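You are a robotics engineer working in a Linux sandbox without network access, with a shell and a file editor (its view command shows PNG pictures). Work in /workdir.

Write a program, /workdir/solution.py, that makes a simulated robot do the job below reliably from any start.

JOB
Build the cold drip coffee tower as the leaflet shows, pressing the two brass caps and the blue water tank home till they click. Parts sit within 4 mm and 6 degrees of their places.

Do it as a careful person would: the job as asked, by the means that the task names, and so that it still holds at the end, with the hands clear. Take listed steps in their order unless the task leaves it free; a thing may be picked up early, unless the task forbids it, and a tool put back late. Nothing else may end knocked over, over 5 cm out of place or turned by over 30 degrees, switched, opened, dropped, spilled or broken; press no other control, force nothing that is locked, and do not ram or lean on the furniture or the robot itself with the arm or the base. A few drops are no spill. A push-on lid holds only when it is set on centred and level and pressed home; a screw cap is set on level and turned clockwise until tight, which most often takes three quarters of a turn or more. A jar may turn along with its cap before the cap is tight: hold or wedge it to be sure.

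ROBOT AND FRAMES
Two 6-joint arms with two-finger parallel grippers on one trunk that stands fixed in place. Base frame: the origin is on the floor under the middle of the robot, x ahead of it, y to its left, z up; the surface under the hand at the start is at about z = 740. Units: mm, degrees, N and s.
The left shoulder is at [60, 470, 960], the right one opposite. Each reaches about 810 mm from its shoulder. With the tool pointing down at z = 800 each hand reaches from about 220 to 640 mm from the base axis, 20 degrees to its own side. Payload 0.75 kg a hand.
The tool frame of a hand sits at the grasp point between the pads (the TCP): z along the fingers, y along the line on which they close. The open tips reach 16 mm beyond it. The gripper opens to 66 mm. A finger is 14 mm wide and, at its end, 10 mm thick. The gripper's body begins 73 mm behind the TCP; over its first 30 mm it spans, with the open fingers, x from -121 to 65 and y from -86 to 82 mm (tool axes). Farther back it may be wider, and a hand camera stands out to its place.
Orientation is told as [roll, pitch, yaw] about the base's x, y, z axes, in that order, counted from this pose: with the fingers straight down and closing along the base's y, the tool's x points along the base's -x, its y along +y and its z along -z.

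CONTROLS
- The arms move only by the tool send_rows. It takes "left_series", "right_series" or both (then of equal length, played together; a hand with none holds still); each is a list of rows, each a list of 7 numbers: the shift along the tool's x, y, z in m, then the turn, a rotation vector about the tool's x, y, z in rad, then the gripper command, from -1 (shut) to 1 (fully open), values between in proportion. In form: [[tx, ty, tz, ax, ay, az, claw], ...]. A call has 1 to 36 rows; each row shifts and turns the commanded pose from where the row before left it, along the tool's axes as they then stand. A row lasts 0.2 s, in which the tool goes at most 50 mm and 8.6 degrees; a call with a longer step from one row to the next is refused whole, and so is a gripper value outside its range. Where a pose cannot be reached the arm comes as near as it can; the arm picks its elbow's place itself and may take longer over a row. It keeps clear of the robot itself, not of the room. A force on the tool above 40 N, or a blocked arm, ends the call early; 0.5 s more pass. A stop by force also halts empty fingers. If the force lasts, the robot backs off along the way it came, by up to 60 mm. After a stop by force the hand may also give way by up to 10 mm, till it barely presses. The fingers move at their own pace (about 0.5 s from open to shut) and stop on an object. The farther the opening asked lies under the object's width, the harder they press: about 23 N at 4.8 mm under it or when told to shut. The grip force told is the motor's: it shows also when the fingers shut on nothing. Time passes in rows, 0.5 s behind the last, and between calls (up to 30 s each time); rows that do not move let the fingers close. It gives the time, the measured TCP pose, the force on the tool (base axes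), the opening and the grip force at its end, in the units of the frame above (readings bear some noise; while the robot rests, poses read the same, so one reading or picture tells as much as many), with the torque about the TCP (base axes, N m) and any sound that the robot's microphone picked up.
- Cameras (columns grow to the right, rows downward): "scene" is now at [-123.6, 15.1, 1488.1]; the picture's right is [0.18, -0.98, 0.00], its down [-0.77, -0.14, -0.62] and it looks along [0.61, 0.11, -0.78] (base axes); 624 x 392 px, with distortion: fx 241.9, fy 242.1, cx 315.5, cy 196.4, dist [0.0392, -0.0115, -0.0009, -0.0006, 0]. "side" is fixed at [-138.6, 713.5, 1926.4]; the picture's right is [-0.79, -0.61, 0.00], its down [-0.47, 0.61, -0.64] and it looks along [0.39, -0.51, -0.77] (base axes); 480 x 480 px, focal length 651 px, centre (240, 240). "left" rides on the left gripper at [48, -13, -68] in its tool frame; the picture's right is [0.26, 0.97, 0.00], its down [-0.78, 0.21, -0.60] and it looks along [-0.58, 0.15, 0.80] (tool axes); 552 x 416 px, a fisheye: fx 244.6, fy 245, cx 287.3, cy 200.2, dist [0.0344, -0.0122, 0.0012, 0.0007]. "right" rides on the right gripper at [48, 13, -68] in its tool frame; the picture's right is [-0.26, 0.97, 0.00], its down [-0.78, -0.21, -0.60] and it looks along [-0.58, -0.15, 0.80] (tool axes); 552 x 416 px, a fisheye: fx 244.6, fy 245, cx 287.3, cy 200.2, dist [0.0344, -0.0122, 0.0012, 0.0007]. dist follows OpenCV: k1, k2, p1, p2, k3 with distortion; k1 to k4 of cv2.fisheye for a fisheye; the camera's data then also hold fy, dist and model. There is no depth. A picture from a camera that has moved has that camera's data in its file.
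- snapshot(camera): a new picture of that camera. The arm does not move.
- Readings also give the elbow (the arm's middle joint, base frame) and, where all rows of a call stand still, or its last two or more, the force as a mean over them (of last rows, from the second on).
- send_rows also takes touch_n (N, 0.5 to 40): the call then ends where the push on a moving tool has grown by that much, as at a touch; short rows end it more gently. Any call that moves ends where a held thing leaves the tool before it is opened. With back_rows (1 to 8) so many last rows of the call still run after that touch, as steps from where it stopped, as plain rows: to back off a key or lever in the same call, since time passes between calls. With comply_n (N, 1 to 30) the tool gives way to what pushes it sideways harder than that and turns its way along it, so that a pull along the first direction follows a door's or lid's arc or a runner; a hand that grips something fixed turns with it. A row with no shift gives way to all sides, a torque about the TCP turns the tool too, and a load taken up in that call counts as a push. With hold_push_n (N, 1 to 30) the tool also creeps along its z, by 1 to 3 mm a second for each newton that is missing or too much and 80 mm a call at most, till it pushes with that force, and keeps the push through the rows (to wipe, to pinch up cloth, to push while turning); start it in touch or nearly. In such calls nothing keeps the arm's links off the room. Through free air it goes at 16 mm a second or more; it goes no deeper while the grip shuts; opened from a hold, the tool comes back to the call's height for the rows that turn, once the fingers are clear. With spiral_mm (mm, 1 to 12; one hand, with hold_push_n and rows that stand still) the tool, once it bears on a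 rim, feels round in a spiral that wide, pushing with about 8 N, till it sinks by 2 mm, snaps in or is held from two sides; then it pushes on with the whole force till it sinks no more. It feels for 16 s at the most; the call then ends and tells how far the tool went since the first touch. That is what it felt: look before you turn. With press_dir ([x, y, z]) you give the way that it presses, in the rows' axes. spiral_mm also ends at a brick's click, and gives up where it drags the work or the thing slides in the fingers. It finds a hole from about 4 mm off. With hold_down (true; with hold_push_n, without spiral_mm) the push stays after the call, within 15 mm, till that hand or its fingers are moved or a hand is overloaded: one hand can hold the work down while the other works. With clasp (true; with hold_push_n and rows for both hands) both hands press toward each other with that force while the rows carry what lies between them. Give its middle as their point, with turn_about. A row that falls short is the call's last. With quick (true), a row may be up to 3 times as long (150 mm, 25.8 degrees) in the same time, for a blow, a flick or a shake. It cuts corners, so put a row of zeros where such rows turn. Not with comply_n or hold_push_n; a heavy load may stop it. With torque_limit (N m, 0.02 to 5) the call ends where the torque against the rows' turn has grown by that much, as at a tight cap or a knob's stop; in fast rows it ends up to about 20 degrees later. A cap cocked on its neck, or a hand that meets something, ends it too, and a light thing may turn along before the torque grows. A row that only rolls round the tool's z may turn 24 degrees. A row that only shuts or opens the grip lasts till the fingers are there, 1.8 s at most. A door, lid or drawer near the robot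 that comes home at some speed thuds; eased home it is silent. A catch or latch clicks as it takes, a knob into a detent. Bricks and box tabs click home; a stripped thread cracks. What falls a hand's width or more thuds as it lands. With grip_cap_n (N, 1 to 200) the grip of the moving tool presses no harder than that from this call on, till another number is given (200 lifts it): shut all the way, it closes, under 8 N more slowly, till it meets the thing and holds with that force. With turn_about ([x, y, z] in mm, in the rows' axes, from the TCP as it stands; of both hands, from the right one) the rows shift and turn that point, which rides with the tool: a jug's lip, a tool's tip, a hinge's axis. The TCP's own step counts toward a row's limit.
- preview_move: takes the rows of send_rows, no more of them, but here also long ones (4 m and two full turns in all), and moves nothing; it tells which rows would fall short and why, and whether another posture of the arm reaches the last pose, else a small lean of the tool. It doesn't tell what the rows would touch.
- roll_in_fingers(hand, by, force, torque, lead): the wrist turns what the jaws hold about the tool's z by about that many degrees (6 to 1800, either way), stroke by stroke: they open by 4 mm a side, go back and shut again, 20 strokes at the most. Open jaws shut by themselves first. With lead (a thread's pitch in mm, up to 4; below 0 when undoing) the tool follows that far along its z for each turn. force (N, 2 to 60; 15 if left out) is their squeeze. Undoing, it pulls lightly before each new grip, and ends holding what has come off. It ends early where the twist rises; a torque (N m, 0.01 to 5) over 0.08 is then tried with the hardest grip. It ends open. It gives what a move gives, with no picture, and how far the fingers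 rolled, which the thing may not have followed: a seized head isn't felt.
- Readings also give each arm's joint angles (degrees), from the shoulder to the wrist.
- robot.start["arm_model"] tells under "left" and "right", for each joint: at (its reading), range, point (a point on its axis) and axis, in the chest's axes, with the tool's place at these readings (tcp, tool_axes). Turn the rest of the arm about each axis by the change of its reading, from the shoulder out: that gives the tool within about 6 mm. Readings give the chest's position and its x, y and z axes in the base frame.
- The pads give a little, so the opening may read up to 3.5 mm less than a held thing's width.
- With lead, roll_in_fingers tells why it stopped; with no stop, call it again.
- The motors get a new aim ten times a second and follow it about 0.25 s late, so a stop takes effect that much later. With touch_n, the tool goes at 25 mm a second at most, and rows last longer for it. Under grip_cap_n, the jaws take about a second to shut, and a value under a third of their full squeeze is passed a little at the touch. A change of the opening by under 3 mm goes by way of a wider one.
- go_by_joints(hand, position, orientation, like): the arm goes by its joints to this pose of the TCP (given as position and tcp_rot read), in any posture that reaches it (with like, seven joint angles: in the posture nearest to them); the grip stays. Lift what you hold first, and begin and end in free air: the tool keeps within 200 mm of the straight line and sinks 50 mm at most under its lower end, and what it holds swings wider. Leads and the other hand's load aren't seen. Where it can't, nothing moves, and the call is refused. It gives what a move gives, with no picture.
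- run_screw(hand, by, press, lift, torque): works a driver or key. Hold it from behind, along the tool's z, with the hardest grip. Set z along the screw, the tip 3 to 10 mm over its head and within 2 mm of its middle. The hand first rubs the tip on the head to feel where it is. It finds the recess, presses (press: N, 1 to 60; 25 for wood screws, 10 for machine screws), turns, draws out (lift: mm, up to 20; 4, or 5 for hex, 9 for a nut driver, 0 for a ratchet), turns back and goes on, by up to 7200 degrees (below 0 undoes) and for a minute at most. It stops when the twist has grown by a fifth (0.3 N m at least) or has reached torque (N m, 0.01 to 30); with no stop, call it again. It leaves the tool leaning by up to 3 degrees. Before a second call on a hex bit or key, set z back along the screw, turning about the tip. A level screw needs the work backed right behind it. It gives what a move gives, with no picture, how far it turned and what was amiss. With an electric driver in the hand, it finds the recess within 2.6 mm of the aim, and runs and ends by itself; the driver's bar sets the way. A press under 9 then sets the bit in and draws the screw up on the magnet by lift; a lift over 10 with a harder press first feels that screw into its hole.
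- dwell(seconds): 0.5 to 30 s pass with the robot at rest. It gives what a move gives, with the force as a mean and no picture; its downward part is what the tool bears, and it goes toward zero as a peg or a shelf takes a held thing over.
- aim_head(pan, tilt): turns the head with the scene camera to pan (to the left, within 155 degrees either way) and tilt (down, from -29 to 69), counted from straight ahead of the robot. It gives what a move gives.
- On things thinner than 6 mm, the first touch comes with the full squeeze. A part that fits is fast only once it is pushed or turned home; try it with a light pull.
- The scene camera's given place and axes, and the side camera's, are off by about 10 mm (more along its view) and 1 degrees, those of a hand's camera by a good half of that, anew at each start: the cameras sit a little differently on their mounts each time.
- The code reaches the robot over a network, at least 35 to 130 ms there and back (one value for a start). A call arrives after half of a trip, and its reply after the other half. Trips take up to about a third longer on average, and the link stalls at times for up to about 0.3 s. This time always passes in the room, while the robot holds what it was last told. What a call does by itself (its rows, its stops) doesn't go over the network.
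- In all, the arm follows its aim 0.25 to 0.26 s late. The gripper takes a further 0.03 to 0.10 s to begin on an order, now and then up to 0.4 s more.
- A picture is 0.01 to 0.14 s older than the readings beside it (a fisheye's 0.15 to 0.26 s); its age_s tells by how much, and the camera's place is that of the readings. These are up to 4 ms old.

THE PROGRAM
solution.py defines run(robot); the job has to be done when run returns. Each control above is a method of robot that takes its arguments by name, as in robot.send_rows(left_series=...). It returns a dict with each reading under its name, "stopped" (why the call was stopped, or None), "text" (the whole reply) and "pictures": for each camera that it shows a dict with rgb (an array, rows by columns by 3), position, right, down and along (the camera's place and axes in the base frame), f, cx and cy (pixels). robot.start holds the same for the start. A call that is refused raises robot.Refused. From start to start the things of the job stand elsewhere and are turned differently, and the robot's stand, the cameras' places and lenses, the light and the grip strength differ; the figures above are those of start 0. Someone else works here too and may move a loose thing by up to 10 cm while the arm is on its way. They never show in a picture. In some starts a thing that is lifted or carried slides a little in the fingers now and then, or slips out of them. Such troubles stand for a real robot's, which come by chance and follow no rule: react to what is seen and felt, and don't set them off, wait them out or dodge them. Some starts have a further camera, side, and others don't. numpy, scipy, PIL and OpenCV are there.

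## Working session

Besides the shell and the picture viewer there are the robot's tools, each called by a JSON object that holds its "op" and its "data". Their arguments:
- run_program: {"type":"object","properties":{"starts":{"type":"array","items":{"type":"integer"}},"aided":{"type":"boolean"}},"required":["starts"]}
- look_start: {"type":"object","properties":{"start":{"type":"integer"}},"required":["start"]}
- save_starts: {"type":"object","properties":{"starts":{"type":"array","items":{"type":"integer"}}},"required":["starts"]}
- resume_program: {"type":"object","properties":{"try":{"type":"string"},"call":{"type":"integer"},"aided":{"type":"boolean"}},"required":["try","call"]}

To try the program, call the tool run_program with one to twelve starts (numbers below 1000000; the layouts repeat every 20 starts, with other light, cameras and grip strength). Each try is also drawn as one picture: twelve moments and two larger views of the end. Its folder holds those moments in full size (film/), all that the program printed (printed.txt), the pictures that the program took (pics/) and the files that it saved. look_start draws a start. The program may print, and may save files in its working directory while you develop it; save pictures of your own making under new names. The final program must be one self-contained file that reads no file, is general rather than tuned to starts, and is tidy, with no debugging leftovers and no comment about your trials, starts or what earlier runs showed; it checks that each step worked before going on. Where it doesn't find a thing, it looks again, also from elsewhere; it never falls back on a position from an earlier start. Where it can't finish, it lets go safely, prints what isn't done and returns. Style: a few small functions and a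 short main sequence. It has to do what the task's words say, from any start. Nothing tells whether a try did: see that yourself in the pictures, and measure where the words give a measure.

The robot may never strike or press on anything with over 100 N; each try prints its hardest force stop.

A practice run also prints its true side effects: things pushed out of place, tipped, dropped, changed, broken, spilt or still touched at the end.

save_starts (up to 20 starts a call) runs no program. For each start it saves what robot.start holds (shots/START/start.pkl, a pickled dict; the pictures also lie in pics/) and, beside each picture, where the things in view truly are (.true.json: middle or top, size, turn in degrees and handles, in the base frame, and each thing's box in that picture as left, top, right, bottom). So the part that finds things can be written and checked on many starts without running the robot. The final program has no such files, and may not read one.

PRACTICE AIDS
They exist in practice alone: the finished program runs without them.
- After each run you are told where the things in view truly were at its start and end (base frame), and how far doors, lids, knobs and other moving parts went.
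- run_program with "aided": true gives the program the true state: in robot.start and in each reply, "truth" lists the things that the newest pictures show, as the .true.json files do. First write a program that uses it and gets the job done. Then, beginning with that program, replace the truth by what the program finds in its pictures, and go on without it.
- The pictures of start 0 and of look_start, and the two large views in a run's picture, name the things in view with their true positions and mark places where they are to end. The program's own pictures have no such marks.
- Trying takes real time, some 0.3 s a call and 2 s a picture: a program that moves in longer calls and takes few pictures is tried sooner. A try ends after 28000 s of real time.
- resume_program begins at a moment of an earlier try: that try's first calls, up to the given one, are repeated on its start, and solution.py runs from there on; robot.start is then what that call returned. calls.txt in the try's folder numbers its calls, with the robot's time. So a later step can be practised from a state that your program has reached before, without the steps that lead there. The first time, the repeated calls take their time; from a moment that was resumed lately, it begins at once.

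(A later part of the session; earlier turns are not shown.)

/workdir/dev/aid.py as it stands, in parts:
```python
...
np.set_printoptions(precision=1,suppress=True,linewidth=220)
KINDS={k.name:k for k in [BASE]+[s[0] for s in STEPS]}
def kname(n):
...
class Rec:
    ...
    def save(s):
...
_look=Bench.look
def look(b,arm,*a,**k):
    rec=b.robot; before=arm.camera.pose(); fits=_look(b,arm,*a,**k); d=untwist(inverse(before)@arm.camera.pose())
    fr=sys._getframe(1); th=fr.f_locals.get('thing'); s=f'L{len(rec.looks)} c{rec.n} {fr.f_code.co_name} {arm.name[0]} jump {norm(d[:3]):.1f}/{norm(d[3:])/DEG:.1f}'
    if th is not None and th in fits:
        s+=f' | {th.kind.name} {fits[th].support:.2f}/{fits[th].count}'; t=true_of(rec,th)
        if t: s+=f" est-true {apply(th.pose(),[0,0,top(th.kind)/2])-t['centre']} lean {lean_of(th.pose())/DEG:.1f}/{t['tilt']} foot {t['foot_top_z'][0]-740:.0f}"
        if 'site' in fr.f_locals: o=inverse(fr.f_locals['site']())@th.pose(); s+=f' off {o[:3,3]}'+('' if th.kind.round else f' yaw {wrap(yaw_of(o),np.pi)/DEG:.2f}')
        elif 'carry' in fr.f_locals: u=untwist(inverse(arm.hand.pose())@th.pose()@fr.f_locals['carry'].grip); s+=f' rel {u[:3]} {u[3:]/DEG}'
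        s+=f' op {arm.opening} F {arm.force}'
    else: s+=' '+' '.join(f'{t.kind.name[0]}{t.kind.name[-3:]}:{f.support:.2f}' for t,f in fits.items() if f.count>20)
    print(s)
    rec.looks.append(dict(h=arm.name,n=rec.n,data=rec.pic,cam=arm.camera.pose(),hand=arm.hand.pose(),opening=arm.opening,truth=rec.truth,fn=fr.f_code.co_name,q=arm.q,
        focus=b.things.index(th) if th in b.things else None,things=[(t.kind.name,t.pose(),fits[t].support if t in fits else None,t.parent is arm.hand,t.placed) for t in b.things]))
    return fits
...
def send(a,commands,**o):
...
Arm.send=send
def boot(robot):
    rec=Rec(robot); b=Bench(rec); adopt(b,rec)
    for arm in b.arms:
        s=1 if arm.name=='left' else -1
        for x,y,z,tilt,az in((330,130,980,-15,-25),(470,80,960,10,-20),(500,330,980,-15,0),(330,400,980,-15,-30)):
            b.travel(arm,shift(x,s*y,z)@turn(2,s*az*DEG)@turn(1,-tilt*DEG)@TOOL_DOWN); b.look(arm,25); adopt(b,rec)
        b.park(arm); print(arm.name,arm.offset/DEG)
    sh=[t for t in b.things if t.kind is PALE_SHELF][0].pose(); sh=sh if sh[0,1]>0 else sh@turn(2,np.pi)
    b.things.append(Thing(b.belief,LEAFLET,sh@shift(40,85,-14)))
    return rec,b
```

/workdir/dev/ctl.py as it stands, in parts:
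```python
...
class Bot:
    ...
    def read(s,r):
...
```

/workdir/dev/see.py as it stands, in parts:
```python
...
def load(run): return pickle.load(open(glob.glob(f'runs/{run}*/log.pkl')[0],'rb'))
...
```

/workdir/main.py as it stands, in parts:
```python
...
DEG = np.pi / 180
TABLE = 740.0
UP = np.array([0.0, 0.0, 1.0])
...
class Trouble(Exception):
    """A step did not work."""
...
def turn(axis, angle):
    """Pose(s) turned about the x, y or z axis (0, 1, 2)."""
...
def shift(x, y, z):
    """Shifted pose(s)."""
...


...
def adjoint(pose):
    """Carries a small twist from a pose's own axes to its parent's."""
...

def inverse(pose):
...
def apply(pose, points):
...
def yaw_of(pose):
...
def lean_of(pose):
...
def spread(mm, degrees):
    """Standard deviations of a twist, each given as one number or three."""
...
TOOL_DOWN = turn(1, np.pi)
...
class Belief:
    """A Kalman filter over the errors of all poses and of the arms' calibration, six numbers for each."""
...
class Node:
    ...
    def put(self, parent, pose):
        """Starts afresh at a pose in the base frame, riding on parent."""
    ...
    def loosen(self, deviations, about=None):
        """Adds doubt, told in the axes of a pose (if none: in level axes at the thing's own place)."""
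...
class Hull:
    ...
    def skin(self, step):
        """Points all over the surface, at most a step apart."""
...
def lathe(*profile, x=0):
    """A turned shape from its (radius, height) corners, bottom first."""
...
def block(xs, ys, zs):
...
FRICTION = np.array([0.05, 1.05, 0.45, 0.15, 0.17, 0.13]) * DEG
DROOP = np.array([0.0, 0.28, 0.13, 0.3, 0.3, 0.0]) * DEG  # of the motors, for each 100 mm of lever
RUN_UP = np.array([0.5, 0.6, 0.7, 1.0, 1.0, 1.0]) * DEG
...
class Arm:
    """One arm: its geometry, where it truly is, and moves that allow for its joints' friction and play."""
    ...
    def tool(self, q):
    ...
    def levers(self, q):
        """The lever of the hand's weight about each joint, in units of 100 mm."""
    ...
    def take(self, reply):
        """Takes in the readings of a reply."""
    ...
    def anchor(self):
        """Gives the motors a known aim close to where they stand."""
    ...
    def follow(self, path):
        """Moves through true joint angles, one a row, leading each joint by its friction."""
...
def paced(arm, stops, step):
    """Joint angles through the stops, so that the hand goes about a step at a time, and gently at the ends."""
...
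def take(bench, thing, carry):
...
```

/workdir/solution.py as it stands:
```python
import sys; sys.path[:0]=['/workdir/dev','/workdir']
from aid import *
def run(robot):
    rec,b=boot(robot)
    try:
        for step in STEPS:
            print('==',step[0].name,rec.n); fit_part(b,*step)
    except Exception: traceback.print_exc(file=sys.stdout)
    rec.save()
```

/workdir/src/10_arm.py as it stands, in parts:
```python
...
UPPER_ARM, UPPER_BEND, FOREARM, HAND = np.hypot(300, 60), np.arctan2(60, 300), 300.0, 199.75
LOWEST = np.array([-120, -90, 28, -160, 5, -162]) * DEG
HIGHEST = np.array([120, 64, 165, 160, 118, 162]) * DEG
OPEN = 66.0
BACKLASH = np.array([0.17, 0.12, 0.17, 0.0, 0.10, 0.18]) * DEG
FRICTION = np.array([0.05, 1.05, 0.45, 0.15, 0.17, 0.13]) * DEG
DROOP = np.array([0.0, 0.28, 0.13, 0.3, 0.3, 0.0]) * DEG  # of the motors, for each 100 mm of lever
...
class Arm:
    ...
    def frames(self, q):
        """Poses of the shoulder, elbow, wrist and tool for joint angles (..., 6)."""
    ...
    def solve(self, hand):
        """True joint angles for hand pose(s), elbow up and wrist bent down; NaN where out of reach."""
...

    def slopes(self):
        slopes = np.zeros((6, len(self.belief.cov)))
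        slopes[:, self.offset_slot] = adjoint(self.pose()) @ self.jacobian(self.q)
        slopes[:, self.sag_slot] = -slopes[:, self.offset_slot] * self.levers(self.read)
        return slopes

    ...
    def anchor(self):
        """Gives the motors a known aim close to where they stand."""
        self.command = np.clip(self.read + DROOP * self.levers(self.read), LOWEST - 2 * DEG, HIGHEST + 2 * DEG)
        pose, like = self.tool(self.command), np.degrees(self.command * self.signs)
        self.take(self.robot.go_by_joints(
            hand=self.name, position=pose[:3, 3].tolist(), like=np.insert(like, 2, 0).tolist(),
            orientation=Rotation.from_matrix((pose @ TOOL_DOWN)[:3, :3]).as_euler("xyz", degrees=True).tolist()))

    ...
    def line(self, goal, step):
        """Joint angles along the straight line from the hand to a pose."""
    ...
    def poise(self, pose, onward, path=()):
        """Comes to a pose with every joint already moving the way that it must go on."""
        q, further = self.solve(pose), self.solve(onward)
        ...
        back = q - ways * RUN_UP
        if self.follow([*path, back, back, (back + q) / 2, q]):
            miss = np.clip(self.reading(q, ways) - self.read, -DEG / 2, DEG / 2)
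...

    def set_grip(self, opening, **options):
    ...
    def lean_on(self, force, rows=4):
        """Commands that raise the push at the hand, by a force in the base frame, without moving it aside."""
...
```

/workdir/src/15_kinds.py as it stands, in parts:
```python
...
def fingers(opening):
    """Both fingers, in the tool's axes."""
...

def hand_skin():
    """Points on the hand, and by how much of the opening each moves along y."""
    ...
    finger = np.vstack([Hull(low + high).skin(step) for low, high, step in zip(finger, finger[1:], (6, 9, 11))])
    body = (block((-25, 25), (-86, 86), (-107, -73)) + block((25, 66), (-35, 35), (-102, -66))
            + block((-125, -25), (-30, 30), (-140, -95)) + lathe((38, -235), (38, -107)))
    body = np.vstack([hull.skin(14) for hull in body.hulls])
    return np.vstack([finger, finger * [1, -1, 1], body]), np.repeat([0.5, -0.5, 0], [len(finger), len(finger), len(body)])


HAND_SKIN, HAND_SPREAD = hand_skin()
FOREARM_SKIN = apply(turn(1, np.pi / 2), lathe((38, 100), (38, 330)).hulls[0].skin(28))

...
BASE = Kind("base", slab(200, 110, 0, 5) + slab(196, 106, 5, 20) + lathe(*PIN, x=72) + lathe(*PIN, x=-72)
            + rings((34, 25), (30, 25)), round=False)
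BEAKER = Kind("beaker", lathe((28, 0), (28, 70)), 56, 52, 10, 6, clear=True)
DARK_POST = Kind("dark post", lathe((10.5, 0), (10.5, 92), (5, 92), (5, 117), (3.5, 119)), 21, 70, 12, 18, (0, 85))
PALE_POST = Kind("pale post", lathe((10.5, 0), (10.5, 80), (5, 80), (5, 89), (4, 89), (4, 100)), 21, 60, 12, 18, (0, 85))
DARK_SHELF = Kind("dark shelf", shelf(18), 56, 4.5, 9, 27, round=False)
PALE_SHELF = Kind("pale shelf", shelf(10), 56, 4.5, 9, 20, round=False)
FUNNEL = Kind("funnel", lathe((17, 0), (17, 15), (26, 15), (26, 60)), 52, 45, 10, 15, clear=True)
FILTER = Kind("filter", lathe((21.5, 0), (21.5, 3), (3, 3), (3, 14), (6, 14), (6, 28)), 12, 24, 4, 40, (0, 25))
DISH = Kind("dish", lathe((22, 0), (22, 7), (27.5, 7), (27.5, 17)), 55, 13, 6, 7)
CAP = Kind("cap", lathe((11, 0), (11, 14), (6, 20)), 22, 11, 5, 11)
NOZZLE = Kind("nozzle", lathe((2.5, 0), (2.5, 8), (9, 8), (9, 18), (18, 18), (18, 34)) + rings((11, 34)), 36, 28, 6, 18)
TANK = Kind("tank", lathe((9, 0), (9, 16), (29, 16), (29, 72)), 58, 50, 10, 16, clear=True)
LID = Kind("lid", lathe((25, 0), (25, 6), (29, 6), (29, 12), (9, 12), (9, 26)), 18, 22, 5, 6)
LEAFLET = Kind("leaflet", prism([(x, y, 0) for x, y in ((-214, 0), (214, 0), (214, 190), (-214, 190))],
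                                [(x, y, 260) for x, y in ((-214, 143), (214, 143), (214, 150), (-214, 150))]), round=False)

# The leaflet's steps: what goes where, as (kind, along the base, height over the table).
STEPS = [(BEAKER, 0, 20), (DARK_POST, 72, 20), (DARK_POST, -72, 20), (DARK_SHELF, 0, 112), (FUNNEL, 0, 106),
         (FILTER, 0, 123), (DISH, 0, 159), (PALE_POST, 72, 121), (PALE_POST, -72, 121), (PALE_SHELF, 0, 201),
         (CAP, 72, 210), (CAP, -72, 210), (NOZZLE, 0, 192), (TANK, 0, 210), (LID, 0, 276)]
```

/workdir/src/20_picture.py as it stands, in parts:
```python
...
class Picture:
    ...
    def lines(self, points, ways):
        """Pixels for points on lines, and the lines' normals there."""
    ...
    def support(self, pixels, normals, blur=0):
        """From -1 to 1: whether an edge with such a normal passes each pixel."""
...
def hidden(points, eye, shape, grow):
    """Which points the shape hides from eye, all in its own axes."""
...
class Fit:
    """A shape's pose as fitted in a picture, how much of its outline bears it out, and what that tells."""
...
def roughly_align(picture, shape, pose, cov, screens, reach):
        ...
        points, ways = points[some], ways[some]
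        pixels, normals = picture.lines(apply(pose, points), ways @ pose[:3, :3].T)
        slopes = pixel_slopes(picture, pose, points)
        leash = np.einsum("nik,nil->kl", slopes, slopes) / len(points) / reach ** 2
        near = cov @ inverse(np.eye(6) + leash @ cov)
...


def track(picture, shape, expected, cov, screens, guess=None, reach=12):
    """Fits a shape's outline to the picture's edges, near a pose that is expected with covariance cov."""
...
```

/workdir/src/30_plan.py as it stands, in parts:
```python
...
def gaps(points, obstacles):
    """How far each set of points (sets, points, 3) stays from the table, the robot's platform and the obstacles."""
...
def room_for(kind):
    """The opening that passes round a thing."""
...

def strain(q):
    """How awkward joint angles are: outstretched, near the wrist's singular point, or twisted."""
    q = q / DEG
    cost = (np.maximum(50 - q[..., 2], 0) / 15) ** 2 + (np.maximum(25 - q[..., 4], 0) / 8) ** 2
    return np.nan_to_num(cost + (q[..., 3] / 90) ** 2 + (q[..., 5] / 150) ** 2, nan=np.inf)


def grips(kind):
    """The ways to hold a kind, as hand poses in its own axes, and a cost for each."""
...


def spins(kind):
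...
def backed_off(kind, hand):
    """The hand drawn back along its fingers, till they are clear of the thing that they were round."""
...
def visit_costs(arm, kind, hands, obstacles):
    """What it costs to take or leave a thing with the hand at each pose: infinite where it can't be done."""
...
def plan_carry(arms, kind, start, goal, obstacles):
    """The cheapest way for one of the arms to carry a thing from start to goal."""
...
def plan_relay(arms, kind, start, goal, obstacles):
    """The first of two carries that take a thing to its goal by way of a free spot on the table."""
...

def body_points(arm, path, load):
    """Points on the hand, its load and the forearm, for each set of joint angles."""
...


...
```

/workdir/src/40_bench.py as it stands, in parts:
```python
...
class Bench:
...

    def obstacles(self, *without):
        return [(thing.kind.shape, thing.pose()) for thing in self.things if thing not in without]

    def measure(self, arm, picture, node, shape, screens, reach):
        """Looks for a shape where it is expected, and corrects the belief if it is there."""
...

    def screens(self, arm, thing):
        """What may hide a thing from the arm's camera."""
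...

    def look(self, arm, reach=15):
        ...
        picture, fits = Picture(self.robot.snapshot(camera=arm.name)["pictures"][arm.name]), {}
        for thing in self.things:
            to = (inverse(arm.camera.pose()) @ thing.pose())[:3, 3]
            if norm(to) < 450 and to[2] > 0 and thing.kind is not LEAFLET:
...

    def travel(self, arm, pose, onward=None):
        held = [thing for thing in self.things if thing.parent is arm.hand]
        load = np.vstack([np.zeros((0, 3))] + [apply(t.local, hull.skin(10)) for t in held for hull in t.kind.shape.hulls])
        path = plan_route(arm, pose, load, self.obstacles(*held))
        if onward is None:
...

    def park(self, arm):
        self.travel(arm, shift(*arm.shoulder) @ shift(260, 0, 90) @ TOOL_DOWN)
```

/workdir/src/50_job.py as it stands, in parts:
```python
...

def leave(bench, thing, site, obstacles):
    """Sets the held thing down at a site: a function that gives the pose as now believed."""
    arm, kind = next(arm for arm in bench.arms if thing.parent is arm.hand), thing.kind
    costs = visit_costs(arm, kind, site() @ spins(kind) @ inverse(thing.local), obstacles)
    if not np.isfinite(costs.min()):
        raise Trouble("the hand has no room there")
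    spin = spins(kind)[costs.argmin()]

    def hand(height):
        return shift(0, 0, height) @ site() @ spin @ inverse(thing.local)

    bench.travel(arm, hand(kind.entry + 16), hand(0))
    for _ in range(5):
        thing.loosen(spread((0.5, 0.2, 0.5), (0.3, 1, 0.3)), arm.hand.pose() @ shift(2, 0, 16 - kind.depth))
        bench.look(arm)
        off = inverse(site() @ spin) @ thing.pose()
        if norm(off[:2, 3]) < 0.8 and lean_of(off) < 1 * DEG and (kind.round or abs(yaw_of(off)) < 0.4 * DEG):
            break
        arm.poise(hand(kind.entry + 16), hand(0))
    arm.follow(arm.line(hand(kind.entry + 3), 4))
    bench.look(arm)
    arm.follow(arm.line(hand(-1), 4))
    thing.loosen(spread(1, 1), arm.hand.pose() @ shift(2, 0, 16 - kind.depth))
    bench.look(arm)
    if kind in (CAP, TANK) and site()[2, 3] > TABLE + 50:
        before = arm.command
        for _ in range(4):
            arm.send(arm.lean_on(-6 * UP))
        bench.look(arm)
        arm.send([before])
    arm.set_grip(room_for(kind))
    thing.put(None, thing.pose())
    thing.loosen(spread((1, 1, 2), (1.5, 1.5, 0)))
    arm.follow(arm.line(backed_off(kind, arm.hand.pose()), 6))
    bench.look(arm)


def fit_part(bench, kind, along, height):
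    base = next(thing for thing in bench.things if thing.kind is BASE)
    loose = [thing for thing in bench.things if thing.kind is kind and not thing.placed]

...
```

View /workdir/v/a.png

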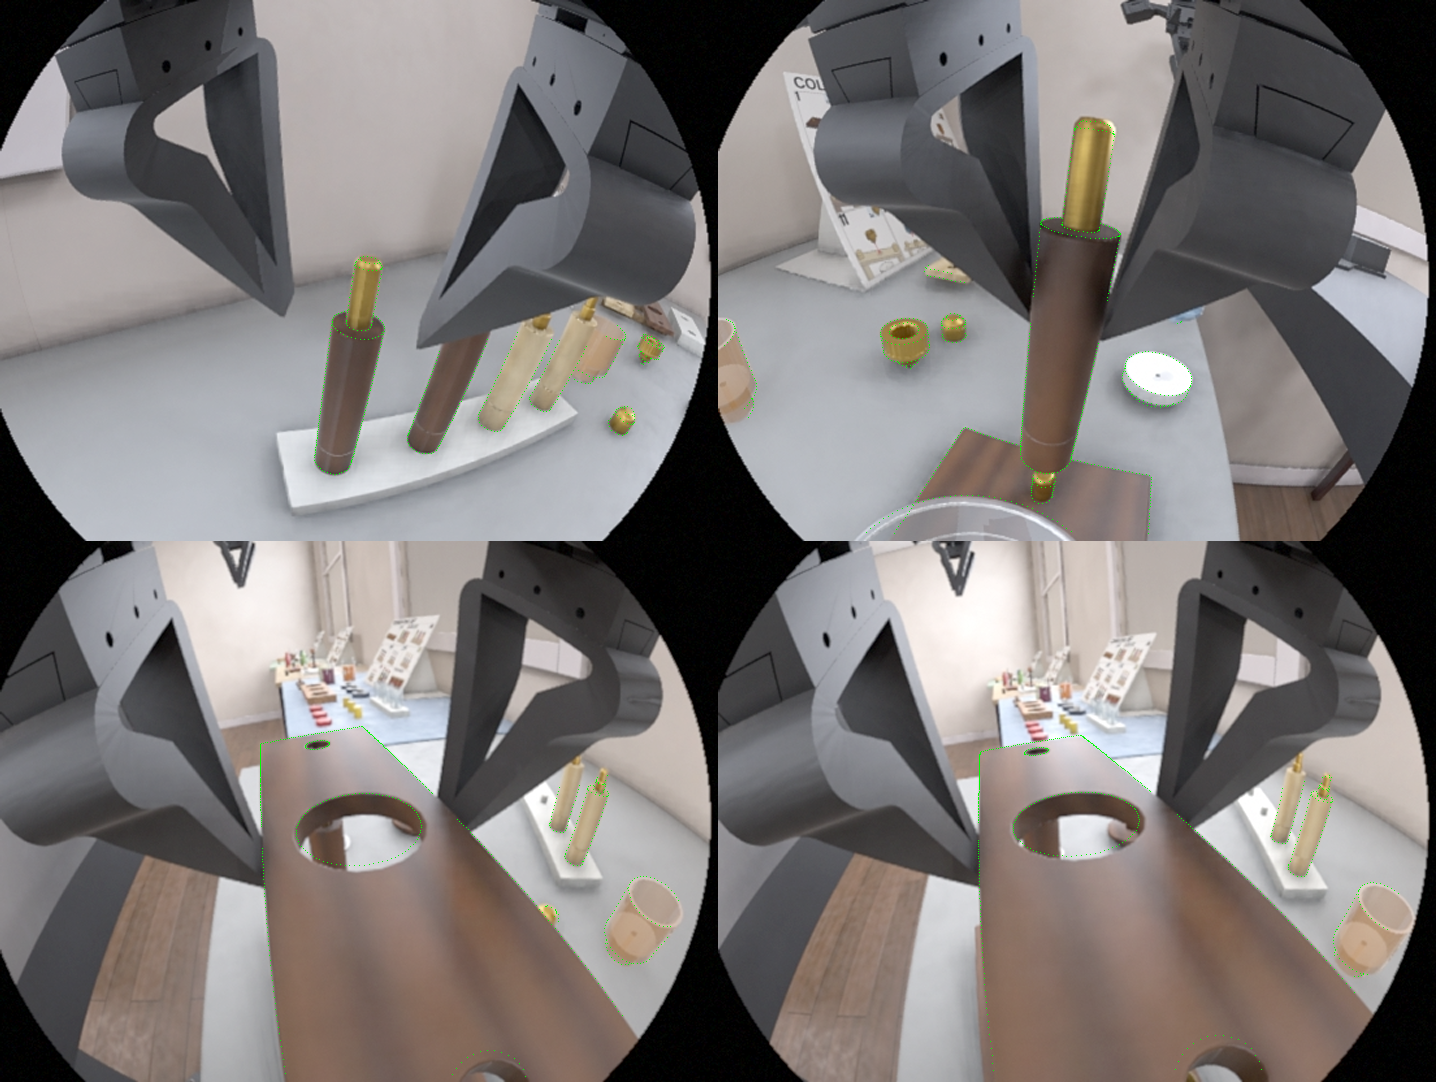

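```bash
cd /workdir; cat > dev/mv.py <<'EOF'
from see import *
M=load(sys.argv[1])['moves']
for m in M:
    if m['fn']!='follow' or m['fn2']=='travel': continue
    w=m['ways']; lead=(m['cmd']-m['read'])/DEG; model=(DROOP*m['levers']+w*FRICTION)/DEG
    print(m['n'],m['h'][0],m['fn2'][:5],''.join('+' if x>0 else '-' for x in w),'resid',lead-model,'moved',np.round((m['read']-m['r0'])/DEG,1),'q',np.round(m['read']/DEG).astype(int)[1:5])
EOF
python3 dev/mv.py 014 | cut -c1-170
```

```text
21 r poise -+-+-- resid [-0.1 -0.5  0.6  0.1 -0.3  0.1] moved [ 42.9  38.3  -4.8   1.  -47.9  -3.3] q [ 20 105   3  41]
23 r poise -+-+-- resid [-0.1 -0.3  0.4  0.1 -0.5 -0.1] moved [ 0.2 -1.   1.4 -0.2 -0.6  0.7] q [ 19 107   2  40]
25 r take -+-+-- resid [ 0.2 -0.4  0.7 -0.1 -0.6  0.4] moved [-0.3  9.  -1.7  0.3 -7.5 -0.7] q [ 28 105   3  33]
28 r take ----++ resid [ 0.1 -0.3  0.5  0.5 -0.2 -0.3] moved [-0.2 -2.7 -0.7 -0.6  3.8  0.8] q [ 26 104   3  36]
30 r poise -++--+ resid [-0.   0.  -0.3  0.1  0.3  0.1] moved [ 16.1  25.1 -51.    0.4  28.2  -0.1] q [51 53  3 64]
32 r poise -++--+ resid [-0.1 -0.1 -0.1  0.2  0.1  0.2] moved [ 0.4  0.6 -1.5 -0.8  0.6  0.6] q [51 52  2 65]
34 r poise -++--+ resid [-0.2 -0.  -0.2  0.2  0.2  0. ] moved [ 0.3  0.   0.  -0.2  0.1  0.4] q [51 52  2 65]
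36 r poise -++--+ resid [ 0.1 -0.3  0.4 -0.2 -0.6  0.3] moved [-0.4  0.3 -0.5  0.4  0.7 -0.4] q [52 51  2 66]
38 r poise -++--+ resid [ 0.1 -0.1 -0.5  0.1  0.3  0.1] moved [ 0.1 -0.4  1.2 -0.5 -1.2  0.4] q [51 53  2 65]
40 r poise -++--+ resid [-0.  -0.1 -0.2  0.2  0.1  0.2] moved [ 0.2  0.1 -0.7 -0.1  0.7 -0. ] q [51 52  2 65]
41 r leave -+++-+ resid [ 0.  -0.1  0.  -0.  -0.3 -0. ] moved [-0.   0.8  0.6  0.2 -1.4  0.2] q [52 52  2 64]
43 r leave +++--- resid [ 0.3  0.2  0.1  0.3 -0.3 -0.2] moved [ 0.1  0.5  0.5 -0.2 -1.3 -0.5] q [53 53  2 63]
46 r leave +-+-+- resid [ 0.  -0.3 -0.1  0.3  0.1  0.1] moved [-0.  -7.   2.2 -0.2  4.9 -0.2] q [46 55  2 67]
49 l poise -+-+-- resid [-0.2  0.1  0.2 -0.  -0.3 -0.1] moved [ -8.5  67.2 -57.5 -25.4 -29.5  56.3] q [ 49  52 -30  60]
51 l poise -+-+-- resid [-0.2  0.1  0.2  0.1 -0.2 -0.2] moved [-0.3  1.4 -1.9 -0.3  1.  -1. ] q [ 51  51 -30  61]
53 l poise -+-+-- resid [-0.2 -0.1  0.6  0.  -0.4  0.2] moved [-0.2  0.4 -0.7  0.2  0.4 -0.6] q [ 51  50 -30  62]
55 l take -+-+-- resid [-0.2 -0.1  0.9  0.1 -0.3  0.2] moved [-1.9  8.8 -8.6  0.5 -1.1 -1.7] q [ 60  41 -29  60]
58 l take ---++- resid [-0.  -1.   1.1 -0.3 -0.5  0.5] moved [-0.1 -1.3 -3.1  1.4  4.9 -2.6] q [ 59  38 -27  65]
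61 l poise -++--+ resid [-0.1 -0.1  0.3 -0.5 -0.3  0.4] moved [-41.3 -21.   39.1  -4.7 -21.3   3.2] q [ 38  77 -32  44]
63 l poise -++--+ resid [-0.  -0.2  0.5 -0.7 -0.2  0.7] moved [ 0.3 -1.8  2.4 -0.2 -0.8  0.6] q [ 36  79 -32  43]
65 l poise -++--+ resid [-0.1  0.1  0.2 -0.4 -0.1  0.5] moved [ 0.1 -0.3  0.3 -0.4  0.2  0.3] q [ 36  80 -33  43]
67 l leave -++--+ resid [-0.1  0.2  0.1 -0.  -0.1  0.1] moved [-0.   1.2  0.5 -1.  -1.4  1.5] q [ 37  80 -34  42]
69 l leave +++--+ resid [ 0.1  0.1  0.3  0.1 -0.6 -0.1] moved [ 0.3  2.2  0.5 -1.8 -1.9  2.4] q [ 39  81 -36  40]
72 l leave +-+++- resid [ 0.2 -0.5  0.3 -0.2  0.1  0.1] moved [ 1.8 -7.7  4.7  1.3  3.7 -0.6] q [ 32  85 -34  44]
74 l poise -+-+-- resid [-0.1 -0.2  0.9 -0.  -0.7  0.1] moved [ 34.   16.9 -33.4  11.2  18.8 -11.6] q [ 48  52 -23  62]
76 l poise -+-+-- resid [-0.2 -0.4  1.4 -0.2 -0.9  0.1] moved [-0.1  1.5 -2.3  0.2  0.8 -0.5] q [ 50  50 -23  63]
78 l poise -+-+-- resid [ 0.  -0.2  1.1 -0.3 -0.7  0.1] moved [-0.3  0.1 -0.2  0.1 -0.2 -0.3] q [ 50  49 -22  63]
80 l poise -+-+-- resid [-0.1  0.2  0.2 -0.1 -0.2 -0. ] moved [ 0.1 -0.4  1.  -0.3 -0.4  0.1] q [ 50  50 -23  63]
82 l poise -+-+-- resid [-0.2  0.2  0.1 -0.  -0.1 -0.4] moved [ 0.1  0.4 -0.7  0.1  0.4  0.1] q [ 50  50 -23  63]
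83 l take -+-+-- resid [-0.   0.6 -0.4 -0.   0.2 -0.4] moved [-1.6  8.  -6.6  0.3 -1.9 -1.1] q [ 58  43 -22  61]
86 l take ---++- resid [-0.  -0.6  0.3 -0.1 -0.  -0.1] moved [-0.1 -1.6 -2.5  0.8  4.7 -1.6] q [ 57  39 -21  66]
88 l poise -+++-- resid [-0.2 -0.2  0.3  0.5 -0.3 -0.3] moved [-32.8 -39.5  71.3  23.1 -38.5 -54.2] q [ 18 111   2  28]
90 l poise -+++-- resid [-0.2 -0.1  0.2  0.1 -0.2 -0.2] moved [ 0.8 -1.1  0.2 -0.8  1.   2. ] q [ 17 111   1  29]
92 l poise -+++-- resid [-0.1 -0.3  0.5 -0.4 -0.5 -0.1] moved [-0.1  0.3 -0.7  0.2  0.6  0.1] q [ 17 110   1  29]
94 l poise -+++-- resid [-0.2 -0.3  0.3  0.  -0.2 -0. ] moved [ 0.1 -0.2  0.4 -0.7 -0.5  0.2] q [ 17 111   1  29]
96 l leave -+++-- resid [-0.1 -0.3  0.3 -0.3 -0.1  0. ] moved [-0.   1.6  0.8  0.7 -2.2 -0.5] q [ 18 111   1  27]
98 l leave -+++-- resid [-0.2  0.1  0.2 -0.2 -0.1  0.1] moved [ 0.   2.3  1.   0.9 -3.6 -1. ] q [ 21 112   2  23]
101 l leave --+-++ resid [-0.1 -0.3  0.3  0.3 -0.1 -0.4] moved [-0.4 -9.1  3.1 -2.   6.4  2.2] q [ 12 115   1  29]
104 r poise ++++-- resid [ 0.1 -0.4  0.3  0.1 -0.4 -0.1] moved [   7.5   48.5   -9.2   26.7  -36.1 -105.6] q [ 30 102  28  52]
106 r poise ++++-- resid [ 0.3 -0.2  0.1  0.2 -0.4  0. ] moved [ 0.1  0.  -0.5  0.7  0.9  0.3] q [ 30 101  28  53]
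108 r poise ++++-- resid [ 0.2 -0.1 -0.1  0.1 -0.1 -0.2] moved [ 0.1 -0.1  0.2  0.1 -0.4  0.2] q [ 30 101  29  53]
110 r take ++-+-- resid [ 0.3 -0.2  0.3  0.1 -0.2 -0. ] moved [ 2.   5.6 -0.4  2.7 -5.5 -2. ] q [ 35 101  31  47]
113 r take +---++ resid [ 0.2 -0.2  0.2 -0.   0.2 -0.1] moved [ 0.  -5.6 -0.3 -2.4  5.3  4.4] q [ 30 100  29  52]
115 r poise ++++-- resid [-0.  -0.  -0.   0.4 -0.1 -0.2] moved [ 45.8  13.6 -45.5 -14.   14.6  62.1] q [44 55 15 67]
117 r poise ++++-- resid [-0.   0.1 -0.   0.4 -0.2 -0.2] moved [-0.6 -0.5  1.3  0.3 -0.9 -1.7] q [43 56 15 66]
119 r poise ++++-- resid [ 0.1 -0.1  0.1  0.4 -0.2 -0.2] moved [-0.4 -0.   0.5  0.2 -0.6 -0.6] q [43 57 15 65]
121 r poise ++++-- resid [ 0.2 -0.1  0.2  0.1 -0.4 -0. ] moved [-0.2 -0.1  0.4  0.5 -0.2 -0.6] q [43 57 16 65]
123 r leave ++++-- resid [ 0.3 -0.1  0.8 -0.2 -0.7 -0. ] moved [-0.   0.5  1.1  0.4 -1.9 -0.5] q [43 58 16 63]
125 r leave ++++-- resid [ 0.2  2.5  0.9 -0.7  0.1 -0.1] moved [ 0.1 -0.8  2.7  1.2 -5.4 -1.2] q [43 61 17 58]
128 r leave --+-+- resid [ 0.  -0.3 -0.1  0.1  0.3  0.1] moved [-1.4 -5.4  2.2 -0.3  3.6 -0.3] q [40 63 16 62]
131 l poise ++--++ resid [-0.1  0.   0.4  0.3 -0.  -0.2] moved [-45.3  69.2 -51.6  19.8 -49.3 -34.6] q [51 59 15 41]
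```

```bash
cd /workdir; cat > dev/x1.py <<'EOF'
import sys; sys.path[:0]=['/workdir/dev','/workdir']
from aid import *
def run(robot):
    rec=Rec(robot); b=Belief(); A=[Arm(rec,h,b) for h in('left','right')]; out=[]; rng=np.random.default_rng(1)
    a=A[0]; a.anchor()
    def gbj(c):
        pose, like = a.tool(c), np.degrees(c * a.signs); a.command=c
        a.take(rec.go_by_joints(hand=a.name, position=pose[:3, 3].tolist(), like=np.insert(like, 2, 0).tolist(),orientation=Rotation.from_matrix((pose @ TOOL_DOWN)[:3, :3]).as_euler("xyz", degrees=True).tolist()))
    q0=np.radians([-25,36,50,-20,60,10]); a.follow(paced(a,np.array([a.q,q0]),30))
    w=np.array([-1,1,-1,1,-1,-1.]); M=DROOP*a.levers(q0)
    for mode in('std','still','gbj','big','onestep','slow'):
        for k in range(6):
            q=q0+rng.normal(0,.2,6)*DEG; fw=q+M+w*FRICTION; amp=RUN_UP*(2.5 if mode in('big','slow') else 1); back=q+M-w*(FRICTION+amp)
            if mode=='gbj': gbj(back); gbj(fw)
            elif mode=='onestep': a.send([back,back,fw])
            elif mode=='slow': a.send([back,back,*np.linspace(fw-w*amp,fw,8)])
            else: a.send([back,back,fw-w*amp,fw-w*amp/2,fw]+([fw]*6 if mode=='still' else []))
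            r=q-a.read; print(mode,np.round(r/DEG,2).tolist(),'cart',(a.tool(q)-a.tool(a.read))[:3,3])
EOF
cp dev/x1.py solution.py
```

```text
(no output)
```

{"op": "run_program", "data": {"starts": [1], "aided": true}}

```text
start 1: the program ran to its end; ended at 75 s after 44 calls; force stops 0; side effects: none; picture: runs/015_start1/film.png
truly, at the start (base frame, mm): coffee tower base middle [369.0, 48.0, 759.0], turned -89.0 degrees; dark tower post middle [684.0, 285.0, 811.0], turned -115.0 degrees; pale tower post middle [635.0, 179.0, 802.0], turned -115.0 degrees; dark tower post middle [660.0, 232.0, 811.0], turned -115.0 degrees; pale tower post middle [611.0, 127.0, 802.0], turned -115.0 degrees; dark tower shelf middle [472.0, -329.0, 758.0], turned -85.0 degrees; pale tower shelf middle [562.0, -321.0, 758.0], turned -85.0 degrees; small glass beaker middle [395.0, -154.0, 775.0], turned -90.0 degrees; amber coffee funnel middle [586.0, 22.0, 770.0], turned 172.0 degrees; steel filter disc middle [379.0, 245.0, 754.0], turned -4.0 degrees; white drip dish middle [314.0, -152.0, 748.0], turned -92.0 degrees; brass drip nozzle middle [502.0, -97.0, 757.0], turned 140.0 degrees; wooden tank lid middle [482.0, 254.0, 753.0], turned 80.0 degrees; brass post cap middle [530.0, 79.0, 750.0], turned 172.0 degrees; brass post cap middle [493.0, -153.0, 750.0], turned 77.0 degrees; blue water tank middle [287.0, -288.0, 776.0], turned -41.0 degrees
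truly, at the end (base frame, mm): coffee tower base middle [369.0, 48.0, 759.0], turned -89.0 degrees; dark tower post middle [684.0, 285.0, 811.0], turned -115.0 degrees; pale tower post middle [635.0, 179.0, 802.0], turned -115.0 degrees; dark tower post middle [660.0, 232.0, 811.0], turned -115.0 degrees; pale tower post middle [611.0, 127.0, 802.0], turned -115.0 degrees; dark tower shelf middle [472.0, -329.0, 758.0], turned -85.0 degrees; pale tower shelf middle [562.0, -321.0, 758.0], turned -85.0 degrees; small glass beaker middle [395.0, -154.0, 775.0], turned -90.0 degrees; amber coffee funnel middle [586.0, 22.0, 770.0], turned 172.0 degrees; steel filter disc middle [379.0, 245.0, 754.0], turned -4.0 degrees; white drip dish middle [314.0, -152.0, 748.0], turned -92.0 degrees; brass drip nozzle middle [502.0, -97.0, 757.0], turned 140.0 degrees; wooden tank lid middle [482.0, 254.0, 753.0], turned 80.0 degrees; brass post cap middle [530.0, 79.0, 750.0], turned 172.0 degrees; brass post cap middle [493.0, -153.0, 750.0], turned 77.0 degrees; blue water tank middle [287.0, -288.0, 776.0], turned -41.0 degrees
std [-0.11, -0.1, 0.74, -0.13, -0.63, -0.07] cart [-0.6 -1.  -2.9]
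std [0.02, -0.13, 0.27, -0.06, -0.08, 0.04] cart [-0.5  0.3 -0.2]
std [-0.13, -0.1, 0.18, 0.05, 0.1, -0.04] cart [-1.4 -0.8 -0.4]
std [-0.34, 0.19, 0.18, 0.39, -0.25, -0.57] cart [-0.8 -2.4 -3.3]
std [-0.2, -0.05, 0.7, 0.13, -0.6, -0.26] cart [-0.7 -1.3 -3.5]
std [-0.14, 0.09, 0.07, 0.02, -0.2, 0.04] cart [-0.2 -1.5 -1.2]
still [-0.1, -0.07, 0.49, 0.04, 0.01, 0.01] cart [-1.6 -0.3 -2.9]
still [-0.15, 0.07, 0.27, 0.15, 0.1, -0.26] cart [-1.4 -0.7 -3. ]
still [-0.11, 0.2, -0.06, -0.15, 0.33, -0.19] cart [-1.4 -1.4 -2.2]
still [-0.14, -0.18, 0.35, 0.09, -0.08, -0.16] cart [-1.4 -0.7 -0.5]
still [-0.17, 0.08, 0.29, 0.2, -0.07, -0.37] cart [-1.  -0.9 -3.1]
still [-0.13, 0.11, 0.13, 0.04, 0.13, -0.22] cart [-1.2 -1.  -2.4]
gbj [-0.13, 0.13, -0.25, 0.3, 0.22, -0.46] cart [-0.3 -0.7 -0.4]
gbj [-0.2, -0.11, 0.31, -0.05, -0.28, -0.02] cart [-1.1 -1.8 -0.4]
gbj [-0.23, 0.2, 0.24, 0.29, -0.05, -0.2] cart [-1.  -1.4 -4.2]
gbj [-0.2, 0.11, 0.34, 0.14, -0.31, -0.22] cart [-0.6 -1.5 -3.3]
gbj [-0.04, 0.14, 0.09, -0.23, -0.03, -0.08] cart [-0.4 -1.  -1.9]
gbj [-0.18, 0.11, 0.32, 0.22, -0.1, -0.24] cart [-1.  -1.  -3.6]
big [-0.22, -0.1, 0.83, -0.04, -0.85, -0.07] cart [-0.7 -1.9 -3.2]
big [-0.15, 0.03, 0.62, -0.01, -0.51, -0.13] cart [-0.6 -1.3 -3.7]
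big [-0.23, 0.03, 0.3, 0.24, -0.19, -0.27] cart [-1.  -1.5 -2.4]
big [-0.1, -0.12, 0.78, 0.02, -0.51, -0.15] cart [-0.8 -0.4 -3.3]
big [-0.04, 0.1, 0.33, -0.07, -0.4, 0.05] cart [ 0.3 -0.5 -2.7]
big [0.04, 0.03, 0.37, -0.21, -0.12, 0.13] cart [-0.4  0.1 -2.5]
onestep [-0.05, -0.22, 0.65, -0.01, -0.25, -0.08] cart [-1.2  0.1 -1.7]
onestep [-0.12, -0.08, 0.05, 0.22, -0.01, -0.44] cart [-0.6 -0.5  0.3]
onestep [-0.13, 0.14, -0.34, 0.13, -0.05, -0.09] cart [ 0.4 -1.4  0.9]
onestep [-0.03, 0.27, -0.72, -0.06, 0.36, -0.13] cart [ 0.6 -1.1  1.6]
onestep [-0.21, 0.2, -0.37, 0.23, 0.17, -0.42] cart [-0.3 -1.7 -0.1]
onestep [-0.21, 0.34, -0.0, 0.18, 0.04, -0.39] cart [-0.7 -1.8 -4. ]
slow [-0.18, 0.07, 0.59, 0.01, -0.14, -0.18] cart [-1.7 -1.3 -4.8]
slow [-0.14, 0.19, 0.28, -0.03, -0.42, -0.31] cart [ 0.1 -1.6 -3.3]
slow [-0.18, 0.34, 0.02, 0.2, -0.29, -0.25] cart [ 0.5 -1.6 -3.5]
slow [-0.14, 0.5, -0.05, -0.1, 0.12, -0.09] cart [-0.5 -1.9 -5.3]
slow [-0.11, 0.24, 0.42, -0.11, -0.22, -0.12] cart [-0.7 -1.2 -5.2]
slow [-0.21, 0.52, -0.15, -0.1, -0.33, -0.32] cart [ 0.6 -3.  -3.9]
```

```bash
cd /workdir; python3 - <<'EOF'
def sub(f,*pairs):
    s=open(f).read()
    for a,b in pairs:
        assert a in s,(f,a)
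        s=s.replace(a,b)
    open(f,'w').write(s)
open('dev/ed.py','w').write('''def sub(f,*pairs):
    f='/workdir/'+f; s=open(f).read()
    for a,b in pairs:
        assert a in s,(f,a)
        s=s.replace(a,b)
    open(f,'w').write(s)
def between(f,a,b,new):
    f='/workdir/'+f; s=open(f).read(); i=s.index(a); j=s.index(b,i+1) if b else len(s)
    open(f,'w').write(s[:i]+new+s[j:])
''')
import sys; sys.path.insert(0,'dev')
from ed import *
sub('src/10_arm.py',("[-120, -90, 28, -160, 5, -162]","[-170, -98, 22, -170, 4, -170]"),("[120, 64, 165, 160, 118, 162]","[170, 68, 172, 170, 122, 170]"),
 ("[0.05, 1.05, 0.45, 0.15, 0.17, 0.13]","[0.17, 1.15, 0.35, 0.25, 0.3, 0.25]"),("LOWEST - 2 * DEG, HIGHEST + 2 * DEG","LOWEST, HIGHEST"),
 ("(back + q) / 2, q])","(back + q) / 2, q, q])"),
 ("    def slopes(self):\n        slopes = np.zeros","    def body(self):\n        \"\"\"The shapes of the hand and the forearm, with their poses.\"\"\"\n        return [(fingers(self.opening) + PALM, self.hand.pose()), (FOREARM_SHAPE, self.frames(self.q)[2] @ turn(0, -self.q[3]) @ shift(0, 0, 0))]\n\n    def slopes(self):\n        slopes = np.zeros"))
sub('src/10_arm.py',("(FOREARM_SHAPE, self.frames(self.q)[2] @ turn(0, -self.q[3]) @ shift(0, 0, 0))","(TUBE, self.frames(self.q)[1] @ turn(1, np.pi / 2))"))
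between('src/15_kinds.py','    body = (block','    return np.vstack([finger','    body = np.vstack([hull.skin(14) for hull in PALM.hulls])\n')
sub('src/15_kinds.py',("def hand_skin():","""PALM = (block((-25, 25), (-86, 86), (-107, -73)) + block((25, 66), (-35, 35), (-102, -66))
        + block((-125, -25), (-30, 30), (-140, -95)) + lathe((38, -235), (38, -107)))
TUBE = lathe((38, 0), (38, 330))


def hand_skin():"""),("lathe((38, 100), (38, 330)).hulls[0].skin(28)","TUBE.hulls[0].skin(30)"))
between('src/15_kinds.py',"# The leaflet's steps",None,"PARTS = [BASE, DARK_SHELF, PALE_SHELF, DARK_POST, DARK_POST, PALE_POST, PALE_POST, DISH, LID, NOZZLE, FILTER, CAP, CAP, FUNNEL, TANK, BEAKER]\n")
between('src/30_plan.py','def strain','def grips','''def strain(q):
    """How awkward joint angles are: outstretched, near a limit or the wrist's singular point, or twisted."""
    near = np.maximum(np.maximum((LOWEST - q) / DEG + [20, 20, 28, 20, 20, 20], (q - HIGHEST) / DEG + [20, 12, 15, 20, 15, 20]), 0)
    cost = ((near / [6, 5, 13, 6, 8, 6]) ** 2).sum(-1) + (q[..., 3] / (90 * DEG)) ** 2 + (q[..., 5] / (150 * DEG)) ** 2
    return np.where(((q > LOWEST + 5 * DEG) & (q < HIGHEST - 5 * DEG)).all(-1), cost, np.inf)


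''')
sub('src/30_plan.py',("def body_points",'''def plan_view(arm, points, obstacles, screens, other_eye=None):
    """A pose of the hand from which its camera sees the points well, and from another side than other_eye."""
    middle = points.mean(0)
    turns, dips, spans = np.array(list(product(np.arange(-180, 180, 12) * DEG, np.radians([8, 20, 35, 50, 65]), (160, 210, 270)))).T
    hands = (shift(*middle) @ turn(2, turns) @ turn(1, dips) @ shift(-spans, 0, 0) @ turn(1, -68 * DEG) @ TOOL_DOWN
             @ shift(*-arm.camera.local[:3, 3]))
    costs = strain(arm.solve(hands)) + spans / 60 + (dips / (30 * DEG)) ** 2
    if other_eye is not None:
        costs += 6 * np.cos(turns - np.arctan2(*(middle - other_eye)[1::-1])) ** 2
    able = np.flatnonzero(np.isfinite(costs))
    gap = gaps(body_points(arm, arm.solve(hands[able]), np.zeros((0, 3))), obstacles)
    costs[able] += np.where(gap > 22, (40 - gap) / 5, np.inf)
    for k in np.flatnonzero(np.isfinite(costs)):
        eye = (hands[k] @ arm.camera.local)[:3, 3]
        costs[k] += 12 * np.any([hidden(apply(inverse(pose), points), apply(inverse(pose), eye), shape, 0)
                                 for shape, pose in screens], 0).mean()
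    if not np.isfinite(costs.min()):
        raise Trouble("there is no place to look from")
    return hands[costs.argmin()]


def body_points'''))
sub('src/20_picture.py',('''    pixels, normals = picture.lines(apply(pose, points), ways @ pose[:3, :3].T)
    return Fit(pose, picture.support(pixels, normals).mean(), len(points), information, pull)''','''    pixels, normals = picture.lines(apply(pose, points), ways @ pose[:3, :3].T)
    discount = inverse(np.eye(6) + information @ outline_bias(pose, points))
    return Fit(pose, picture.support(pixels, normals).mean(), len(points), discount @ information, discount @ pull)'''),
("def track(",'''def outline_bias(pose, points):
    """Covariance of the error that blur and an inexact shape leave in a fitted pose, however many points are used."""
    middle = points.mean(0)
    ray, size = middle - inverse(pose)[:3, 3], norm(points - middle, axis=1).mean()
    blur = 0.1 + 0.001 * norm(ray)
    root = np.c_[adjoint(shift(*middle)) * spread(blur, 3 * blur / size / DEG), np.r_[ray * 2 * blur / size, 0, 0, 0]]
    return root @ root.T


def track('''))
between('src/40_bench.py','    def obstacles','    def measure','''    def other(self, arm):
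        return self.arms[arm is self.arms[0]]

    def obstacles(self, *without):
        return [(thing.kind.shape, thing.pose()) for thing in self.things if thing not in without]

''')
between('src/40_bench.py','    def screens','    def look','''    def screens(self, arm, *without):
        """What may hide a thing from the arm's camera."""
        return self.other(arm).body() + self.obstacles(*without, *(thing for thing in self.things if thing.kind.clear))

''')
between('src/40_bench.py','        for thing in self.things:\n            to','    def travel','''        own = [(fingers(arm.opening), arm.hand.pose())]
        for thing in self.things:
            back = inverse(arm.camera.pose())
            to = (back @ thing.pose())[:3, 3]
            if norm(to) < 450 and to[2] > 0 and thing.kind is not LEAFLET:
                screens = [(shape, back @ pose) for shape, pose in own + self.screens(arm, thing)]
                fits[thing] = self.measure(arm, picture, thing, thing.kind.shape, screens, reach)
        return fits

''')
sub('src/40_bench.py',("self.obstacles(*held))","self.obstacles(*held) + self.other(arm).body())"),
("        own = [(fingers(arm.opening), arm.hand.pose())]\n",""),("own + self.screens","[(fingers(arm.opening), arm.hand.pose())] + self.screens"),
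("    def park(self, arm):\n        self.travel(arm, shift(*arm.shoulder) @ shift(260, 0, 90) @ TOOL_DOWN)\n",'''    def park(self, arm):
        home = shift(*arm.shoulder) @ shift(260, 0, 90) @ TOOL_DOWN
        if norm((home - arm.hand.pose())[:3, 3]) > 40:
            self.travel(arm, home)

    def watch(self, arm, thing, pose, busy=()):
        """Brings the arm's camera to where it would see the thing at a pose, clear of the busy shapes."""
        points = apply(pose, np.vstack([hull.skin(15) for hull in thing.kind.shape.hulls]))
        arm.grip, other = OPEN, self.other(arm)
        self.travel(arm, plan_view(arm, points, self.obstacles() + other.body() + list(busy), self.screens(arm, thing),
                                   other.camera.pose()[:3, 3] if busy else None))
'''))
between('src/50_job.py','def leave',None,'''def leave(bench, thing, site, obstacles):
    """Sets the held thing down at a site: a function that gives the pose as now believed."""
    arm, kind = next(arm for arm in bench.arms if thing.parent is arm.hand), thing.kind
    watcher = bench.other(arm)
    costs = visit_costs(arm, kind, site() @ spins(kind) @ inverse(thing.local), obstacles)
    if not np.isfinite(costs.min()):
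        raise Trouble("the hand has no room there")
    spin = spins(kind)[costs.argmin()]

    def hand(height):
        return shift(0, 0, height) @ site() @ spin @ inverse(thing.local)

    bench.travel(arm, hand(kind.entry + 16), hand(0))
    bench.watch(watcher, thing, site(), [(PALM, hand(0)), (PALM, backed_off(kind, hand(0)))])
    for _ in range(5):
        thing.loosen(spread((0.5, 0.2, 0.5), (0.2, 0.7, 0.2)), arm.hand.pose() @ shift(2, 0, 16 - kind.depth))
        bench.look(arm)
        bench.look(watcher)
        off = inverse(site() @ spin) @ thing.pose()
        if norm(off[:2, 3]) < 1.2 and lean_of(off) < 1.2 * DEG and (kind.round or abs(yaw_of(off)) < 0.5 * DEG):
            break
        arm.poise(hand(kind.entry + 16), hand(0))
    arm.follow(arm.line(hand(kind.entry + 3), 4))
    bench.look(watcher)
    arm.follow(arm.line(hand(-1), 4))
    thing.loosen(spread(1, 1), arm.hand.pose() @ shift(2, 0, 16 - kind.depth))
    bench.look(watcher)
    if kind in (CAP, TANK) and site()[2, 3] > TABLE + 50:
        before = arm.command
        for _ in range(4):
            arm.send(arm.lean_on(-6 * UP))
            thing.loosen(spread(1, 1), arm.hand.pose() @ shift(2, 0, 16 - kind.depth))
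            bench.look(watcher)
        arm.send([before])
    arm.set_grip(room_for(kind))
    thing.put(None, thing.pose())
    thing.loosen(spread((1, 1, 2), (1.5, 1.5, 0 if kind.round else 0.5)))
    arm.follow(arm.line(backed_off(kind, arm.hand.pose()), 6))
    bench.look(watcher)
    bench.look(arm)


def fit_part(bench, kind, site):
    loose = [thing for thing in bench.things if thing.kind is kind and not thing.placed]

    def around(thing):
        return bench.obstacles(thing, *[other for other in bench.things if kind is FILTER and other.kind is FUNNEL])

    while True:
        carry, thing = min(((plan_carry(bench.arms, kind, thing.pose(), site(), around(thing)), thing) for thing in loose),
                           key=lambda pair: pair[0].cost)
        direct = carry.cost < 12
        if not direct:
            carry = plan_relay(bench.arms, kind, thing.pose(), site(), around(thing))
        if not carry.arm:
            raise Trouble("no arm can carry it")
        bench.park(bench.other(carry.arm))
        take(bench, thing, carry)
        leave(bench, thing, site if direct else lambda: carry.goal, around(thing))
        if direct:
            thing.placed = True
            return thing
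        loose = [thing]


def on(support, rise, along=0):
    """The level site that lies so far up and along a support."""
    return lambda: shift(*apply(support.pose(), [along, 0, rise]))


def across(posts, rise):
    """The level site that spans two posts."""
    def site():
        one, other = (apply(post.pose(), [0, 0, rise]) for post in posts)
        return shift(*(one + other) / 2) @ turn(2, np.arctan2(*(other - one)[1::-1]))
    return site


def build(bench):
    base = next(thing for thing in bench.things if thing.kind is BASE)
    fit_part(bench, BEAKER, on(base, 20))
    dark_posts = [fit_part(bench, DARK_POST, on(base, 20, along)) for along in (72, -72)]
    dark_shelf = fit_part(bench, DARK_SHELF, across(dark_posts, 92))
    funnel = fit_part(bench, FUNNEL, on(dark_shelf, -6))
    fit_part(bench, FILTER, on(funnel, 22))
    fit_part(bench, DISH, on(funnel, 53))
    pale_posts = [fit_part(bench, PALE_POST, on(post, 101)) for post in dark_posts]
    pale_shelf = fit_part(bench, PALE_SHELF, across(pale_posts, 80))
    for post in pale_posts:
        fit_part(bench, CAP, on(post, 89))
    nozzle = fit_part(bench, NOZZLE, on(pale_shelf, -9))
    tank = fit_part(bench, TANK, on(nozzle, 18))
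    fit_part(bench, LID, on(tank, 66))
''')
sub('dev/aid.py',("[BASE]+[s[0] for s in STEPS]","PARTS"),("def boot(","_fit=main.fit_part\ndef fit_part(b,kind,*a):\n    print('==',kind.name,b.robot.n); return _fit(b,kind,*a)\nmain.fit_part=fit_part\ndef boot("),
 ("    sh=[t","    print(len(b.things),'things')\n    sh=[t"))
EOF
python3 build.py; cat > dev/s_aid.py <<'EOF'
import sys; sys.path[:0]=['/workdir/dev','/workdir']
from aid import *
def run(robot):
    rec,b=boot(robot)
    try: build(b)
    except Exception: traceback.print_exc(file=sys.stdout)
    rec.save()
EOF
cp dev/s_aid.py solution.py
```

```text
(no output)
```

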